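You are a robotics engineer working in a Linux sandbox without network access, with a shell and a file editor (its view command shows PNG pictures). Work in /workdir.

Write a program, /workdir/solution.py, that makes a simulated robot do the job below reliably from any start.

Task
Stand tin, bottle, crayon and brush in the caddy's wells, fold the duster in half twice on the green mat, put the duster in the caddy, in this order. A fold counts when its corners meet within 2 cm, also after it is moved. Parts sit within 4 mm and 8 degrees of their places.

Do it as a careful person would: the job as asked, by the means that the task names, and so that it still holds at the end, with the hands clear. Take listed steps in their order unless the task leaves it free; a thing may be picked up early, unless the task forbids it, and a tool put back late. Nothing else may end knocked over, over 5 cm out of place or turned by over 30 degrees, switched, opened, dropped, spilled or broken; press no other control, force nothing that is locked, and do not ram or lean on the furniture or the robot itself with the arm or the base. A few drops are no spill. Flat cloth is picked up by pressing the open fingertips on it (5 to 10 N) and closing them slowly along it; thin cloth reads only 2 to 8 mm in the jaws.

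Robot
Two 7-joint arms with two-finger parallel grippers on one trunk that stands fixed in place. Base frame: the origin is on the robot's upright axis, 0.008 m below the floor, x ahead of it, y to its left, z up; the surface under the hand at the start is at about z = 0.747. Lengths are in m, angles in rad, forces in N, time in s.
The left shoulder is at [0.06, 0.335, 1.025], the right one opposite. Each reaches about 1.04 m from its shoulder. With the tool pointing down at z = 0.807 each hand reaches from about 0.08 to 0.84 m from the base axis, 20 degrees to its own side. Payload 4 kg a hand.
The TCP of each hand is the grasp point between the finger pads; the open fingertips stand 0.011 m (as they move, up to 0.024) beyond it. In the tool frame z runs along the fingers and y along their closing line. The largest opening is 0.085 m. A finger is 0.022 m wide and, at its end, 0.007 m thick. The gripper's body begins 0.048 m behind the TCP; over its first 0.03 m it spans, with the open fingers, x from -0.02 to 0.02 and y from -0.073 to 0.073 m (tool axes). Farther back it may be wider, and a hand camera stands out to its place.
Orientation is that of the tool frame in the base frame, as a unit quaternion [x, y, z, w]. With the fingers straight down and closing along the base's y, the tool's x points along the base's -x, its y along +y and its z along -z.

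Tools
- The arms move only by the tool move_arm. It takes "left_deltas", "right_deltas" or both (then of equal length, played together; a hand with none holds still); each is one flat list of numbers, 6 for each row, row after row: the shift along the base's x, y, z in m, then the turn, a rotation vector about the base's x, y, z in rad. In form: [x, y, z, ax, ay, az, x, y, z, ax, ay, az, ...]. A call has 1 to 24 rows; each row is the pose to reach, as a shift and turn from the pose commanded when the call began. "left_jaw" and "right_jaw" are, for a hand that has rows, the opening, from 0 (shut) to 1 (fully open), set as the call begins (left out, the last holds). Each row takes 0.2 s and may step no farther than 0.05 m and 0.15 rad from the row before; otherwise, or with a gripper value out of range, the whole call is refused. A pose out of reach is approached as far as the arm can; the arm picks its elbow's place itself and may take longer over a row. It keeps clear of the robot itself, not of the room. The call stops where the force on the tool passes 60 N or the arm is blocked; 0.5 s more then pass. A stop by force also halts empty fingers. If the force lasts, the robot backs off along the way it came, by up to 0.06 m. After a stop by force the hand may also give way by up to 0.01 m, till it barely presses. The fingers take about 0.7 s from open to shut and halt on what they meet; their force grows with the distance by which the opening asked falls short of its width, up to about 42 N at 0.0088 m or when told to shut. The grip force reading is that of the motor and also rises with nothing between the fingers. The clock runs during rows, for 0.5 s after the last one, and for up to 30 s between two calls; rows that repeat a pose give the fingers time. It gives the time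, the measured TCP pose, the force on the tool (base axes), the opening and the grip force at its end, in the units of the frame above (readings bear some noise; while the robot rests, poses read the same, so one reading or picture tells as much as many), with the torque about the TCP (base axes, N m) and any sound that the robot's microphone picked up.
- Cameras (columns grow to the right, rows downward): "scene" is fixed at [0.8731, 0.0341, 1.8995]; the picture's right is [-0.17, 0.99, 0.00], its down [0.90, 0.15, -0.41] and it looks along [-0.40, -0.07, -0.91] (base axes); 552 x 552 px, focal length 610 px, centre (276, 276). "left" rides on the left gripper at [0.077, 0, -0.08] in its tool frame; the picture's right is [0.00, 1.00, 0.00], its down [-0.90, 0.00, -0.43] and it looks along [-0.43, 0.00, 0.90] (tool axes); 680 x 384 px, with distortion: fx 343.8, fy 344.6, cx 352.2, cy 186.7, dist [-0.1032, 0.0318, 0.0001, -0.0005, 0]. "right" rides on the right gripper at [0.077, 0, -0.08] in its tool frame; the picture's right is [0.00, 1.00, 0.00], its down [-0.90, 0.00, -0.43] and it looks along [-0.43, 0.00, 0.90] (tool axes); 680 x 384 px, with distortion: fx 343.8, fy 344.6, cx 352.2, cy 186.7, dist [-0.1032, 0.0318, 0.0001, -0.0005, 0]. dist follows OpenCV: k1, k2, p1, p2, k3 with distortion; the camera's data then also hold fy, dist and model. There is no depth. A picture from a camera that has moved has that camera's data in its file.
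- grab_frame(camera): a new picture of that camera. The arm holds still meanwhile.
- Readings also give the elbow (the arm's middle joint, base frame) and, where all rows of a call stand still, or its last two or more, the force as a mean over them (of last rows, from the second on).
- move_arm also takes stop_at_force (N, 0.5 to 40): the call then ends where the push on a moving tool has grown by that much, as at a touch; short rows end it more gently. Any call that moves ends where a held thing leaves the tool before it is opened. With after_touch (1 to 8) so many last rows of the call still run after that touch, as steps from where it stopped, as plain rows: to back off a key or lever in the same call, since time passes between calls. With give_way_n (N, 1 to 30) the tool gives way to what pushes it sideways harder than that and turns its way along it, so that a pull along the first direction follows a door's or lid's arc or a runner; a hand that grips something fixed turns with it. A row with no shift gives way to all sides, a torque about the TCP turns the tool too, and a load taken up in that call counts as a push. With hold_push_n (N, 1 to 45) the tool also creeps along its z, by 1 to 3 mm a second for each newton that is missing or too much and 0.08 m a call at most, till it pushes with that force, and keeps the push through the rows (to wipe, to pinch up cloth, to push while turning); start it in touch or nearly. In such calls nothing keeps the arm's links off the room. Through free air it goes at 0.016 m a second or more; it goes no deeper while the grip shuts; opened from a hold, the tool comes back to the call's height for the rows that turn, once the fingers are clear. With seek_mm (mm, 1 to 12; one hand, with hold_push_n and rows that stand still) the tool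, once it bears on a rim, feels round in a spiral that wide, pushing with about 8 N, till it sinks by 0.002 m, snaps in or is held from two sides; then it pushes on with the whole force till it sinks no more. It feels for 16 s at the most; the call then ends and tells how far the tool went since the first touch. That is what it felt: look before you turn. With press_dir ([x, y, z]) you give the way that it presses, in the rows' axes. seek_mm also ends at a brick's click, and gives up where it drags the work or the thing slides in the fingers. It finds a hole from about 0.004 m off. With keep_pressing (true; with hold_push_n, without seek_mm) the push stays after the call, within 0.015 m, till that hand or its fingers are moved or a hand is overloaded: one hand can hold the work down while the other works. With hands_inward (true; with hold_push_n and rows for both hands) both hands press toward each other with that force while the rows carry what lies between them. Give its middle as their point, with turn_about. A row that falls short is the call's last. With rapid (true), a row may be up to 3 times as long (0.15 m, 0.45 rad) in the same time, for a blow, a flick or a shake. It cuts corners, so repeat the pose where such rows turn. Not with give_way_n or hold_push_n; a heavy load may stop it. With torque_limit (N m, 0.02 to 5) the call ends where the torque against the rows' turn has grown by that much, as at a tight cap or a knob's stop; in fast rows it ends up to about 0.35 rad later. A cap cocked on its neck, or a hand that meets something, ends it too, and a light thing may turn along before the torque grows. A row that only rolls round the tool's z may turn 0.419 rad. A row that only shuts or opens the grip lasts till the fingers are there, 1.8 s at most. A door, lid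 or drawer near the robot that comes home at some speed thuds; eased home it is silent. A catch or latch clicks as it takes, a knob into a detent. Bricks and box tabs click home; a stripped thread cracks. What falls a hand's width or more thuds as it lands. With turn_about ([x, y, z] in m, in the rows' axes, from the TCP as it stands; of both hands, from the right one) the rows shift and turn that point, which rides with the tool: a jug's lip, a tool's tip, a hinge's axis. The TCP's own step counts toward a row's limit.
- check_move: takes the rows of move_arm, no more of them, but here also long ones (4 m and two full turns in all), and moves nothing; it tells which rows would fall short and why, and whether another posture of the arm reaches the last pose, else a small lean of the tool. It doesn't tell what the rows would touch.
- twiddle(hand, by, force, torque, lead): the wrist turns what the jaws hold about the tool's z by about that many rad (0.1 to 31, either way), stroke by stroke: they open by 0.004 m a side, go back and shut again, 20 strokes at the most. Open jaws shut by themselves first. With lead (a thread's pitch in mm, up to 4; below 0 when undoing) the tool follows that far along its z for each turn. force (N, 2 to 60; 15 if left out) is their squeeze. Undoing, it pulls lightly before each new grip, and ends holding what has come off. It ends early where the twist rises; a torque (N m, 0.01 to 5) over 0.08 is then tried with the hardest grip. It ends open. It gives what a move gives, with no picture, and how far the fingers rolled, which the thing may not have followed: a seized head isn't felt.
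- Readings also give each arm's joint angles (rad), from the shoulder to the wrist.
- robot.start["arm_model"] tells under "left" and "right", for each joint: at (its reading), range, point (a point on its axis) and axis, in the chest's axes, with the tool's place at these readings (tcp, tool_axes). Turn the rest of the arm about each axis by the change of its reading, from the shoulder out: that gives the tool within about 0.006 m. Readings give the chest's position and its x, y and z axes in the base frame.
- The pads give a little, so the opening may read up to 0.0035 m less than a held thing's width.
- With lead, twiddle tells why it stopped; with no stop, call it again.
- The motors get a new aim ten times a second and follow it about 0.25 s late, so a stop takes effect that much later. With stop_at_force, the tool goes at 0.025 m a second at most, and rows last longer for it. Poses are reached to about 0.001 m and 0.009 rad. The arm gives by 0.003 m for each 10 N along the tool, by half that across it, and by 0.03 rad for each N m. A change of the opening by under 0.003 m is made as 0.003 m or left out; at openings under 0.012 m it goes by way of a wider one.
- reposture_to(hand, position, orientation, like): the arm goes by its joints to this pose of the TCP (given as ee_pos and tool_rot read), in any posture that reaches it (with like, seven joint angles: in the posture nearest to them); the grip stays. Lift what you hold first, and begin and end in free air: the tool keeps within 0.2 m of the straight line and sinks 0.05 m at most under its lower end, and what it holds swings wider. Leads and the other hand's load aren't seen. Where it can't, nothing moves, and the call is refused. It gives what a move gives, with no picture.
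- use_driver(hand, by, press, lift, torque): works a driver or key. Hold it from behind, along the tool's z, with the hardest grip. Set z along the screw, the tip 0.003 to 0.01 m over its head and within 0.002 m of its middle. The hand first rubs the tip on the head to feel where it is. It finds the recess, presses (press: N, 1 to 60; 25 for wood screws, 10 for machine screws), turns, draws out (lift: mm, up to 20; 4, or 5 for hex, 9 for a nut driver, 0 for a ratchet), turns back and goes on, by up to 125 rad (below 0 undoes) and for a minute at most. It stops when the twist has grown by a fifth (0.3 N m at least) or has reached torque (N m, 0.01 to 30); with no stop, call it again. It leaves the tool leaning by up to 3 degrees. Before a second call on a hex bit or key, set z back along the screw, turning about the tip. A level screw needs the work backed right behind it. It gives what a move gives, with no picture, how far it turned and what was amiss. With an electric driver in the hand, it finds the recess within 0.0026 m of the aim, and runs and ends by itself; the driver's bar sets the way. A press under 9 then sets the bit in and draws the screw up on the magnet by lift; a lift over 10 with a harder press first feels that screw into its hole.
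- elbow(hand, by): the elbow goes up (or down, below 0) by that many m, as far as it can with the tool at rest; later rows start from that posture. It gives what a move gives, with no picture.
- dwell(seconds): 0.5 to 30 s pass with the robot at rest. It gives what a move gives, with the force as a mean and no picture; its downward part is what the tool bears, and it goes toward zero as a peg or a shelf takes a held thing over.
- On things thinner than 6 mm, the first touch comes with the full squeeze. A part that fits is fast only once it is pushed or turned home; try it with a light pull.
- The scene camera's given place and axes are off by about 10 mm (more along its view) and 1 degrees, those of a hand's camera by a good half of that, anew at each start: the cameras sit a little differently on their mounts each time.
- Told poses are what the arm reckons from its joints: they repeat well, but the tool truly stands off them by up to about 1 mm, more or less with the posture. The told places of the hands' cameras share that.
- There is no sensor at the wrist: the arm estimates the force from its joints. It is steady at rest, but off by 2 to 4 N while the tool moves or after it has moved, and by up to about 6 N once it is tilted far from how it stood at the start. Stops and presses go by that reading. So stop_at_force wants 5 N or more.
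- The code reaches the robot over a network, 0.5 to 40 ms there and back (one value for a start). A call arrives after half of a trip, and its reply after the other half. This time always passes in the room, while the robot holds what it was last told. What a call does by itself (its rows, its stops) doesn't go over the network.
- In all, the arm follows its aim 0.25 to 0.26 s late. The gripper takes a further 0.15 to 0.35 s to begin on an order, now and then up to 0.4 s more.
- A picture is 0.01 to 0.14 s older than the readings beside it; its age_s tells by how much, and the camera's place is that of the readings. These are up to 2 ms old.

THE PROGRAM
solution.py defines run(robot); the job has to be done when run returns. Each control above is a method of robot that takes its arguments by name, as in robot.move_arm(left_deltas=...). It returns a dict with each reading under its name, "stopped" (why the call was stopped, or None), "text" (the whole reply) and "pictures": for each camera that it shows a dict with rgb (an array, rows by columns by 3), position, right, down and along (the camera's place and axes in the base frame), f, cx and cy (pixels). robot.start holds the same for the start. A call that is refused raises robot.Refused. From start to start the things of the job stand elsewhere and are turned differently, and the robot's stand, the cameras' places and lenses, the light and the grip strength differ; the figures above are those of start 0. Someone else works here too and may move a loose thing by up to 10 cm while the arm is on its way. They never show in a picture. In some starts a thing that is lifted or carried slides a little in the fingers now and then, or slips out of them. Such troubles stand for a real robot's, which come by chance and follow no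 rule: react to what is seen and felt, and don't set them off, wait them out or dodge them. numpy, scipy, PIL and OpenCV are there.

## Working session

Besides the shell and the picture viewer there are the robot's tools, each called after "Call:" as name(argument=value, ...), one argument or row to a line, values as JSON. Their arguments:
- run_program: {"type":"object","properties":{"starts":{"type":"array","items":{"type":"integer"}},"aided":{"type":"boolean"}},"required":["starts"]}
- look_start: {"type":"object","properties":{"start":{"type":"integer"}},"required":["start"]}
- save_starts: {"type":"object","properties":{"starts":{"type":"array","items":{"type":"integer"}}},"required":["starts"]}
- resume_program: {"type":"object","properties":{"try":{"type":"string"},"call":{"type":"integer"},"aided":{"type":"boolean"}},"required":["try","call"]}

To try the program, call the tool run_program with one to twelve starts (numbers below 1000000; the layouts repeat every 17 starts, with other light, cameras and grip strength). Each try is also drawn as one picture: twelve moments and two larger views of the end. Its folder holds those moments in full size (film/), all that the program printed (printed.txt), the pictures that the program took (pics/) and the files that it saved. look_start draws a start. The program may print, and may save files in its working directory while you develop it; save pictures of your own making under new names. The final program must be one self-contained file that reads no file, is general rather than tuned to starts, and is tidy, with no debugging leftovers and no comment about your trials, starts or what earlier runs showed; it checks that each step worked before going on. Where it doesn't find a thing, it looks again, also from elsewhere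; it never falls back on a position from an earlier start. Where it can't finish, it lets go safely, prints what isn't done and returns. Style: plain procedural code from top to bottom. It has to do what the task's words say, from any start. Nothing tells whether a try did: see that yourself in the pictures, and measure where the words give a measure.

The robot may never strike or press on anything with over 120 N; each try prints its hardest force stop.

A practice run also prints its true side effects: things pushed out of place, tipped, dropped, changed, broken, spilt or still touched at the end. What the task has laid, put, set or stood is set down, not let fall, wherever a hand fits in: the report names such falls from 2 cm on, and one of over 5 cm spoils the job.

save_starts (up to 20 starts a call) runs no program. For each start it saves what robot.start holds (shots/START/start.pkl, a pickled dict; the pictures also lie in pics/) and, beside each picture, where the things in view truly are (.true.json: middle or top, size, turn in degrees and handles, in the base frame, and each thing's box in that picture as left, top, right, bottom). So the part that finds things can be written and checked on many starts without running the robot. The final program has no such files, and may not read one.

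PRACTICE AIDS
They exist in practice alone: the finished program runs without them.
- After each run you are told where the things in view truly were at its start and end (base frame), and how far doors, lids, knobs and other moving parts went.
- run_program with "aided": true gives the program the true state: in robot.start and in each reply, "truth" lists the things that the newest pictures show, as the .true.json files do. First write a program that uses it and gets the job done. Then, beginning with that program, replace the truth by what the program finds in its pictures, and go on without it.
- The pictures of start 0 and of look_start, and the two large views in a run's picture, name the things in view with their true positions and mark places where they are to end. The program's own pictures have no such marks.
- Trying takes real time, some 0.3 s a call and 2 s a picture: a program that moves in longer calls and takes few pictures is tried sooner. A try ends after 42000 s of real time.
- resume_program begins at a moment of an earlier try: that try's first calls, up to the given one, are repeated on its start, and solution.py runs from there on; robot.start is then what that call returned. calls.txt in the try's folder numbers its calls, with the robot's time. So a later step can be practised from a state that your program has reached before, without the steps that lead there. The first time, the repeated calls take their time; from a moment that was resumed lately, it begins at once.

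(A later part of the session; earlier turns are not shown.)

```bash
cd /workdir; cat dev/x_dbg.py; cat dev/raw.py; cat dev/off2.py; cat dev/clean.sh; cat dev/g_air.py
```

```text
import pickle, time, sys
PICS = []
NAMES = {'tin': 'wax tin', 'bottle': 'oil bottle', 'crayon': 'filler crayon', 'brush': 'buffing brush'}
np.set_printoptions(suppress=True, linewidth=200)
def keep(view, reply):
    f = sys._getframe(2); tags = []
    while f is not None and len(tags) < 3: tags.append(f.f_code.co_name); f = f.f_back
    PICS.append(dict(view, truth=reply.get('truth'), tag='<'.join(tags), t=S['now']['time'], S={k: (dict(v) if isinstance(v, dict) else v) for k, v in S.items() if k not in ('robot', 'now', 'truth', 'oc')}))
    for t in reply.get('truth') or []:
        S.setdefault('truth', {})[t['name'] + ('' if 'centre' in t else ' top')] = t
def tr(name, key=None):
    t = S.get('truth', {}).get(NAMES.get(name, name))
    if t is None: return np.nan if key else ''
    return np.array(t[key]) if key else ' '.join(str(t[k]) for k in ('centre', 'yaw', 'tilt', 'own_corners', 'lies_open') if k in t)
def save():
    pickle.dump(PICS, open('pics.pkl', 'wb'))
def say(tag, h):
    n = S['now']
    extra = [l for l in n['text'].split('\n') if not l.startswith(('left_', 'right_', 'time', 'chest', 'left joints', 'right joints'))]
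    print(tag, n['time'], h, n[h + '_ee_pos'], 'F', n[h + '_ft_force'], 'w', n[h + '_gripper_width'], 'gf', n[h + '_gripper_force'], 'q', np.round(n[h + '_joint angles'], 1).tolist(), [e[:150] for e in extra] or '')
_print = print
LOG = open('log.txt', 'w')
def print(*a):
    _print('%3d' % len(PICS), *a, file=LOG, flush=True)

MOVES = open('moves.txt', 'w')
def trace(paths):
    n = S['now']
    for h in paths: _print(len(PICS), n['time'], h, n[h + '_ee_pos'], np.round(n[h + '_joint angles'], 1).tolist(), n[h + '_ft_force'], n[h + '_gripper_width'], file=MOVES, flush=True)

def ortho(views, centre, half, n=360):
    g = level_grid(centre, half, 2 * half / n, 0.001)[:n, :n][::-1, ::-1]
    num = den = 0
    for k, v in enumerate(views):
        px = project(v, g); w = (sample(unhidden(v), px) + 1e-3) * sample(np.ones(v['rgb'].shape[:2]), px) * (1 if k == 0 else 1e-2)
        num = num + sample(v['rgb'], px) * w[..., None]; den = den + w[..., None]
    a = np.ascontiguousarray((num / np.maximum(den, 1e-9)).astype(np.uint8))
    return a, lambda p: (int((centre[1] + half - p[1]) / (2 * half) * n - .5), int((centre[0] + half - p[0]) / (2 * half) * n - .5))
def sketch(s, centre, half):
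    if half > .3 and len(s['line']): centre = (s['line'].max(0) + s['line'].min(0)) / 2; half = max(.13, np.ptp(s['line'], axis=0).max() / 2 + .03)
    a, px = ortho(s['views'], centre, half)
    for p in s['line'][::2]: cv2.circle(a, px(p), 0, (0, 255, 255))
    for c in s['corners']: cv2.circle(a, px(c['tip']), 3, (255, 0, 0)); cv2.putText(a, '%d' % (100 * c['rating']), px(c['tip']), 0, .45, (255, 255, 255))
    oc = tr('duster', 'own_corners')
    if np.ndim(oc):
        for p in oc: cv2.drawMarker(a, px(p), (0, 0, 255), cv2.MARKER_CROSS, 7)
        for c in s['corners']:
            if c['rating'] > .08: print('      corner', c['tip'][:2].round(3), 'r %.2f' % c['rating'], np.round(c['info'], 1), 'd %.0f' % (1000 * np.linalg.norm(oc - c['tip'], axis=1).min()))
    print('  duster area %.4f' % s['area'], tr('duster'))
    cv2.putText(a, str(len(PICS)), (3, 14), 0, .5, (255, 255, 255))
    cv2.imwrite('d%03d.png' % len(PICS), a[..., ::-1])
def peek():
    a = look('scene')['rgb']; a = cv2.resize(a[60:500, 80:520], (360, 360), interpolation=cv2.INTER_AREA)
    print('  peek', [opening(h) for h in HANDS], tr('duster'))
    cv2.putText(a, str(len(PICS)), (3, 14), 0, .5, (255, 255, 255)); cv2.imwrite('d%03d.png' % len(PICS), a[..., ::-1])
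def resume(robot):
    import glob
    d = min((pickle.load(open(f, 'rb')) for f in glob.glob('/workdir/dev/rp/*.pkl')), key=lambda d: abs(d['t'] - robot.start['time']) / 100 + np.linalg.norm(d['p'] - robot.start['left_ee_pos']))
    S.clear(); S.update(d['S']); S.update(robot=robot, now=robot.start); S.setdefault('grip', {})
def snap(hand, p, half=0.06):
    v = look(hand); c = project(v, p); r = int(half * v['f'] / np.linalg.norm(p - v['position']))
    a = cv2.getRectSubPix(v['rgb'], (2 * r, 2 * r), (float(c[0]), float(c[1]))); a = cv2.resize(a, (360, 360), interpolation=cv2.INTER_CUBIC)
    cv2.putText(a, str(len(PICS)), (3, 14), 0, .5, (255, 255, 255)); cv2.imwrite('d%03d.png' % len(PICS), a[..., ::-1])
def gaps():
    c = tr('duster', 'own_corners')
    if not np.ndim(c): return ''
    return 'gaps %s z %s' % ([int(1000 * np.linalg.norm(c[i] - c[j])) for i, j in ((0, 1), (2, 3), (1, 2), (3, 0), (0, 2), (1, 3))], (1000 * (c[:, 2] - S['table'])).round())
def mm(a): return np.round(1000 * np.array(a)).astype(int)
def peek():
    v = look('scene'); p = tr('duster', 'centre'); c = project(v, p); r = int(0.22 * v['f'] / np.linalg.norm(p - v['position']))
    a = cv2.getRectSubPix(v['rgb'], (2 * r, 2 * r), (float(c[0]), float(c[1]))); a = cv2.resize(a, (360, 360), interpolation=cv2.INTER_CUBIC)
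    print('  peek', [opening(h) for h in HANDS], gaps())
    cv2.putText(a, str(len(PICS)), (3, 14), 0, .5, (255, 255, 255)); cv2.imwrite('d%03d.png' % len(PICS), a[..., ::-1])
def own(out):
    c = tr('duster', 'own_corners')
    return mm(local([*c.mean(0)[:2], bearing(out)], c)).tolist() if np.ndim(c) else ''
def turn_number():
    import os
    k = len(os.listdir('/workdir/dev/count')); open('/workdir/dev/count/%d' % k, 'w'); return k
def watcher(origin, way):
    frame = [*origin[:2], bearing(way)]
    def oc(tag, hand='scene', half=0.07):
        peek() if hand == 'scene' else snap(hand, fingertips(hand), half)
        c = tr('duster', 'own_corners')
        print('  ', tag, mm(local(frame, c)).tolist() if np.ndim(c) else '', [opening(h) for h in HANDS])
    return oc
def kinks():
    c = tr('duster', 'own_corners')
    if not np.ndim(c): return ''
    d = c[0] - c.mean(0)
    r = min((least_squares(lambda p: (p[:2] + SIDE / 2 ** .5 * np.array([heading(p[2] + sg * k * np.pi / 2)[:2] for k in range(4)]) - c[:, :2]).ravel(), np.r_[c.mean(0)[:2], bearing(d)], loss='cauchy', f_scale=.005) for sg in (1, -1)), key=lambda r: r.cost)
    return ' '.join('%d/%d' % (1000 * e, 1000 * z) for e, z in zip(np.linalg.norm(r.fun.reshape(4, 2), axis=1), c[:, 2] - S['table']))
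def peek():
    v = look('scene'); p = tr('duster', 'centre'); p = p if np.ndim(p) else at_height(S['work'], 0); c = project(v, p); r = int(0.25 * v['f'] / np.linalg.norm(p - v['position']))
    a = cv2.getRectSubPix(v['rgb'], (2 * r, 2 * r), (float(c[0]), float(c[1]))); a = cv2.resize(a, (360, 360), interpolation=cv2.INTER_CUBIC)
    print('  peek', [opening(h) for h in HANDS], gaps())
    cv2.putText(a, str(len(PICS)), (3, 14), 0, .5, (255, 255, 255)); cv2.imwrite('d%03d.png' % len(PICS), a[..., ::-1])
def show(tag, p):
    v = PICS[-1]; a = v['rgb'].copy(); c = tr('duster', 'own_corners')
    if np.ndim(c):
        for q in project(v, c): cv2.drawMarker(a, (int(q[0]), int(q[1])), (0, 0, 255), cv2.MARKER_CROSS, 7)
    if p is not None: cv2.circle(a, tuple(int(x) for x in project(v, p)), 4, (255, 0, 0))
    print('  ', tag, None if p is None else mm(p - S['table'] * UP), '' if p is None or not np.ndim(c) else 'err %s next %d' % (mm(p - c[np.argmin(c[:, 2])]), 1000 * np.diff(np.sort(c[:, 2]))[0]), [opening(h) for h in HANDS])
    a = np.ascontiguousarray(a[:360, 172:532][::(1 if v['down'][2] < 0.5 else -1), ::(1 if v['down'][2] < 0.5 else -1)]); cv2.putText(a, '%d %s' % (len(PICS), tag), (3, 14), 0, .5, (255, 255, 255)); cv2.imwrite('d%03d.png' % len(PICS), a[..., ::-1])
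VARS = [dict(pitch=0.75, depth=0.02, gape=0.03, off=0.05), dict(pitch=0.4, depth=0.015, gape=0.04, off=0.05), dict(pitch=0.75, depth=0.01, gape=0.04, off=0.05)]
def fan():
    r = fingertips('right'); v = look('right')
    a = np.ascontiguousarray(v['rgb'][:360, 172:532]); c = tr('duster', 'own_corners')
    if np.ndim(c):
        for q in project(v, c): cv2.drawMarker(a, (int(q[0]) - 172, int(q[1])), (0, 0, 255), cv2.MARKER_CROSS, 7)
        print('FAN', mm(local([*r[:2], wrist_yaw("right") - np.pi / 2], c)).tolist())
    cv2.putText(a, str(len(PICS)), (3, 14), 0, .5, (255, 255, 255)); cv2.imwrite('d%03d.png' % len(PICS), a[..., ::-1])
    return True
import json
exec(open('/workdir/dev/off2.py').read())
def raw(run,name):
    d=glob.glob('/workdir/runs/%s*/pics/%s*.png'%(run,name))[0]
    v=json.load(open(d[:-4]+'.json')); v={k:(np.array(x) if isinstance(x,list) else x) for k,x in v.items()}
    v['rgb']=cv2.imread(d)[...,::-1].copy(); v['camera']=d[:-4].split('_')[-1]; v['hands']={}
    S.setdefault('mount',{c:np.zeros(6) for c in ('left','right','scene')})
    return v
def crop(v,p,half,n=400):
    c=project(v,np.array(p)); r=int(half*v['f']/np.linalg.norm(p-v['position']))
    return cv2.resize(cv2.getRectSubPix(v['rgb'],(2*r,2*r),(float(c[0]),float(c[1]))),(n,n),interpolation=cv2.INTER_CUBIC)
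def sheet(ims,nc):
    ims=list(ims)
    while len(ims)%nc: ims.append(ims[0]*0)
    cv2.imwrite('/workdir/dev/t.png',np.vstack([np.hstack(ims[i:i+nc]) for i in range(0,len(ims),nc)])[...,::-1])
import pickle,cv2,numpy as np,glob,re,sys
np.set_printoptions(suppress=True,linewidth=200,precision=4)
src=''.join(open(f).read() for f in sorted(glob.glob('/workdir/dev/[a-h]_*.py')))
exec('\n'.join(l for l in src.split('\n') if not l.endswith('# DBG')))
def load(R):
    return pickle.load(open(glob.glob('/workdir/runs/%s*/pics.pkl'%R)[0],'rb'))
def use(p): S.update(p['S']); return p
#!/bin/bash
cd /workdir; cat dev/[a-h]_*.py dev/z_run.py | grep -v '# DBG' > solution.py; python3 -m py_compile solution.py; python3 dev/chk.py; python3 dev/unused.py; wc -l solution.py; date


# ---------------------------------------------------------------- shaking the duster out

def hem_ridges(sight):
    """Places just inside the outline, each with the bearing of a ridge across it.

    Those come first that are likeliest to be on a bare hem, a little way from a corner."""
    line, choices = sight["line"], []
    shades = [cv2.GaussianBlur(contrast_image(view), (0, 0), 1.0) for view in sight["views"]]
    for i in range(0, len(line), 4):
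        middle, along, stray = fit_line(np.take(line, i + np.arange(-13, 14), axis=0, mode="wrap"))
        inward = np.cross(UP, along)
        patch = middle + np.array([a * along + b * inward for a in np.arange(-0.026, 0.027, 0.003) for b in np.arange(0.006, 0.03, 0.003)])
        uneven = np.mean([np.linalg.norm(sample(shade, project(view, patch)).std(0)) for view, shade in zip(sight["views"], shades)])
        ends = [corner for corner in sight["corners"] if max(unit(middle - corner["tip"]) @ side for side in corner["sides"]) > 0.97]
        nearness = max((np.sqrt(end["rating"]) * np.interp(np.linalg.norm(middle - end["tip"]), [0.04, 0.07, 0.11, 0.14], [0, 1, 1, 0])
                        for end in ends), default=0.0)
        liking = (0.1 + nearness) / np.sqrt(1 + (stray / 0.001) ** 2 + (uneven / 4) ** 2)
        choices.append((liking, middle + 0.017 * inward, bearing(-inward)))
    return [choice[1:] for choice in sorted(choices, key=lambda choice: -choice[0])]


def side_pose(point, around, distance, dip=0.0):
    """The pose from which the right hand's camera, beneath the hand, looks across at the point from this far and this far around."""
    axes = tool_axes(0.3 * around - np.pi / 2, dip - LEVEL)
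    return point - distance * heading(np.pi / 2 + around) + (0.2 * dip - 0.06) * UP - axes @ [0.077, 0, -0.08], axes


def hanging_cloth(view):
    """1 where the duster shows in a picture taken across the room, whose grey walls give the white balance."""
    if "hanging" not in view:
        rgb = cv2.GaussianBlur(view["rgb"].astype(np.float32) / 255, (0, 0), 0.7)
        _, sat, value = cv2.split(cv2.cvtColor(rgb, cv2.COLOR_RGB2HSV))
        grey = np.median(np.vstack([rgb[(sat < 0.3) & (value > 0.2) & (value < 0.9)], np.ones((1, 3), np.float32)]), 0)
        hue, sat, _ = cv2.split(cv2.cvtColor(rgb / grey, cv2.COLOR_RGB2HSV))
        view["hanging"] = (hue + 8 * sat > 43.5) & (hue < 70) & (sat > 0.2)
    return view["hanging"]


def lowest_point(views, centre, half, step):
    """The lowest point of the hanging duster within this box, as all these pictures agree on it; or None."""
    grid = centre + np.stack(np.meshgrid(*[np.arange(-each, each + step / 2, step) for each in half], indexing="ij"), -1)
    solid = np.all([sample(hanging_cloth(view), project(view, grid)) > 0.1 for view in views], 0)
    points = grid[solid & largest_patch(ndimage.binary_dilation(solid))]
    if len(points) < 50 or points[:, 2].min() < grid[..., 2].min() + step:
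        return None
    return points[points[:, 2] < points[:, 2].min() + 0.003].mean(0)


def corner_width(view, middle):
    """How broad the lowest corner of the duster that hangs about this point looks from the side."""
    tip = lowest_point([view], middle, (0.15, 0, 0.16), 0.003)
    show('scan', tip)  # DBG
    if tip is None:
        return np.inf
    return 0.001 * sample(hanging_cloth(view), project(view, tip + 0.025 * UP + np.outer(np.arange(-0.05, 0.05, 0.001), [1, 0, 0]))).sum()


def take_lowest_corner(place):
    """Turn the duster that hangs from the left hand over this place till its lowest corner is edge on, and close the right hand on that.

    Tells whether it holds it."""
    def turn_to(yaw, wait):
        return carry_cloth(["left"], [(place, HANG, yaw - wrist_yaw("left"), 0.0)], wait=wait)

    middle, axes, widths = at_height(place, 0.32), tool_axes(-np.pi / 2, -LEVEL), {}
    reposture("right", *side_pose(middle, 0.0, 0.34), like=[0.0, 0.6, 0.0, 1.7, -1.4, 1.5, -0.6])
    for yaw in HANGING_YAWS:
        if not turn_to(yaw, 2):
            return False
        widths[yaw] = corner_width(look("right"), middle)
    print('   widths', np.round(list(widths.values()), 3))  # DBG
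    for yaw in sorted(widths, key=widths.get)[:3]:
        if not (go("right", *side_pose(middle, 0.0, 0.34), JAW) and turn_to(yaw, 6)):
            return False
        views = [look("right")]
        tip = lowest_point(views, middle, (0.15, 0, 0.16), 0.003)
        show('far', tip)  # DBG
        if tip is None:
            return False
        for around, dip in ((0.55, 0.25), (0.0, 0.6), (-0.55, 0.25)):
            go("right", *side_pose(tip, around, 0.25, dip), wait=2)
            views.append(look("right"))
        for short in (0.07, 0.0):
            tip = lowest_point(views + ([] if short else [look("right")]), tip, (0.09, 0.11, 0.07), 0.002)
            offset = (0.015 - short / 3) * UP + (0.035 - short) * axes[:, 2]
            if tip is None or not go("right", *holding_at(tip + offset, axes), speed=0.12, wait=2):
                return False
        look("right"); show('in jaws', tip)  # DBG
        set_jaw("right", 0.03, wait=3)
        look("right"); show('half', tip)  # DBG
        set_jaw("right", 0.0)
        print('ACT', 'c' if holds_cloth("right") else 'o', opening("right"))  # DBG
        if holds_cloth("right"):
            return True
    return False


def hand_over(top):
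    """Raise the right hand's corner to this point, the duster's other end coming down, and let that go.

    The right hand ends pointing so far down that one hem hangs straight from its fingertips. Tells whether it held."""
    upper, lower = fingertips("left"), fingertips("right")
    scale = min(np.linalg.norm(upper - lower) / 0.285, 1.0)
    aside, bow = top + scale * np.array([-0.05, 0.2, -0.16]), scale * np.array([-0.06, 0.08, 0])
    if not move(speed=0.16, wait=1,
                left=[holding_at((upper + aside) / 2 + bow, tool_axes(-0.5, 0.7)), holding_at(aside, tool_axes(-1.0, 0.7))],
                right=[holding_at((lower + top) / 2, turn([LEVEL, 0, 0]) @ tool_axes(0.0)), holding_at(top, tool_axes(np.pi / 2, STOOP))]):
        return False
    set_jaw("left", JAW)
    shift("left", [0.02, 0.05, 0.06])
    return holds_cloth("right")


def run_down_hem():
    """Put the left hand's fingers loosely round the hem under the right hand's corner, slide them down to the next corner and close them.

    Tells whether both hands hold."""
    def oc(tag):  # DBG
        look("left"); show(tag, None); c = tr('duster', 'own_corners'); p, a = tool_pose("left")  # DBG
        if np.ndim(c): print('      C', mm((c[np.argmax(c[:, 2])] - fingertips("right")) @ tool_pose("right")[1]), 'BD', mm((c[np.argsort(c[:, 2])[1:3]] - fingertips("left")) @ a).tolist())  # DBG
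    corner, hem = fingertips("right") + np.array([[0.015, 0, -0.033], [-0.011, 0, -0.005]]) @ tool_pose("right")[1].T
    entry, axes = hem + [0, -0.019, -0.018], tool_axes(-np.pi / 2, LEVEL)
    if not go("left", *holding_at(entry + [0, 0.11, 0], axes), 0.04, wait=3):
        return False
    if not go("left", *holding_at(entry, axes), speed=0.08, wait=1):
        return False
    oc('round')  # DBG
    set_jaw("left", 0.007)
    for point in (entry - 0.05 * UP, corner + [0, 0.045, 0.035 - SIDE]):
        if not any(go("left", *holding_at(point, axes), 0.007, speed=0.07) for _ in range(3)):
            return False
    set_jaw("left", 0.0)
    oc('shut')  # DBG
    return all(map(holds_cloth, HANDS))


def lay_by_hem():
    """Swing the hem that the hands hold from upright to level, lay the duster out away from the robot, and let go.

    The left hand holds some way inside the hem, so it keeps lower in the air and farther back on the mat."""
    work, ahead = S["work"], heading(S["work"][2])
    chord, start = fingertips("left") - fingertips("right"), (fingertips("left") + fingertips("right")) / 2
    steps = [(start + part * (placed(work, [-0.12, 0, 0.42]) - start), part, UP) for part in np.linspace(0, 1, 7)[1:]]
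    drops = [(placed(work, [0.135 - back, 0, height]), 1.0, outside) for back, height, outside in (
        (0.35, 0.33, UP), (0.33, 0.29, UP), (0.24, 0.22, UP), (0.02, 0.03, ahead), (0.0, 0.012, ahead))]
    for marks in (steps, drops):
        paths = {hand: [] for hand in HANDS}
        for middle, part, outside in marks:
            level = np.cross(UP, ahead) - 0.17 * outside
            half = np.linalg.norm(chord) / 2 * unit(np.sin(part * np.pi / 2) * level + np.cos(part * np.pi / 2) * unit(chord))
            lean = STOOP * np.cross(heading(np.pi / 2 - part * np.pi / 4), UP)
            for hand, axes in (("left", tool_axes(part * work[2] - np.pi / 2, LEVEL * (1 - part))),
                               ("right", turn(lean) @ tool_axes(np.pi / 2 + part * (work[2] - 0.75 * np.pi)))):
                point = middle - SENSE[hand] * half
                height = point[2] - S["table"] - 0.006
                paths[hand].append(reaching_pose(hand, point, height, axes) if part > 0.6 else holding_at(point, axes))
        if not (move(speed=0.1, wait=2, **paths) and all(map(holds_cloth, HANDS))):
            return
    release(["left"], 0.05 * ahead)


def shake_out(spot, ridge):
    """Hang the duster from this place, take its lowest corner and the next one, and lay it out by the hem between them."""
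    place = at_height([0.56, max(S["work"][1] - 0.05, 0.1)], 0)
    park("right")
    if (take_cloth({"left": (spot, ridge)}, 0.0, either_way=False) and hang_up(["left"], HANGING_YAWS[0] - wrist_yaw("left"), place, HANG)
            and take_lowest_corner(place) and hand_over(place + [-0.08, 0, 0.51]) and run_down_hem()):
        print('ACT h')  # DBG
        lay_by_hem()
```

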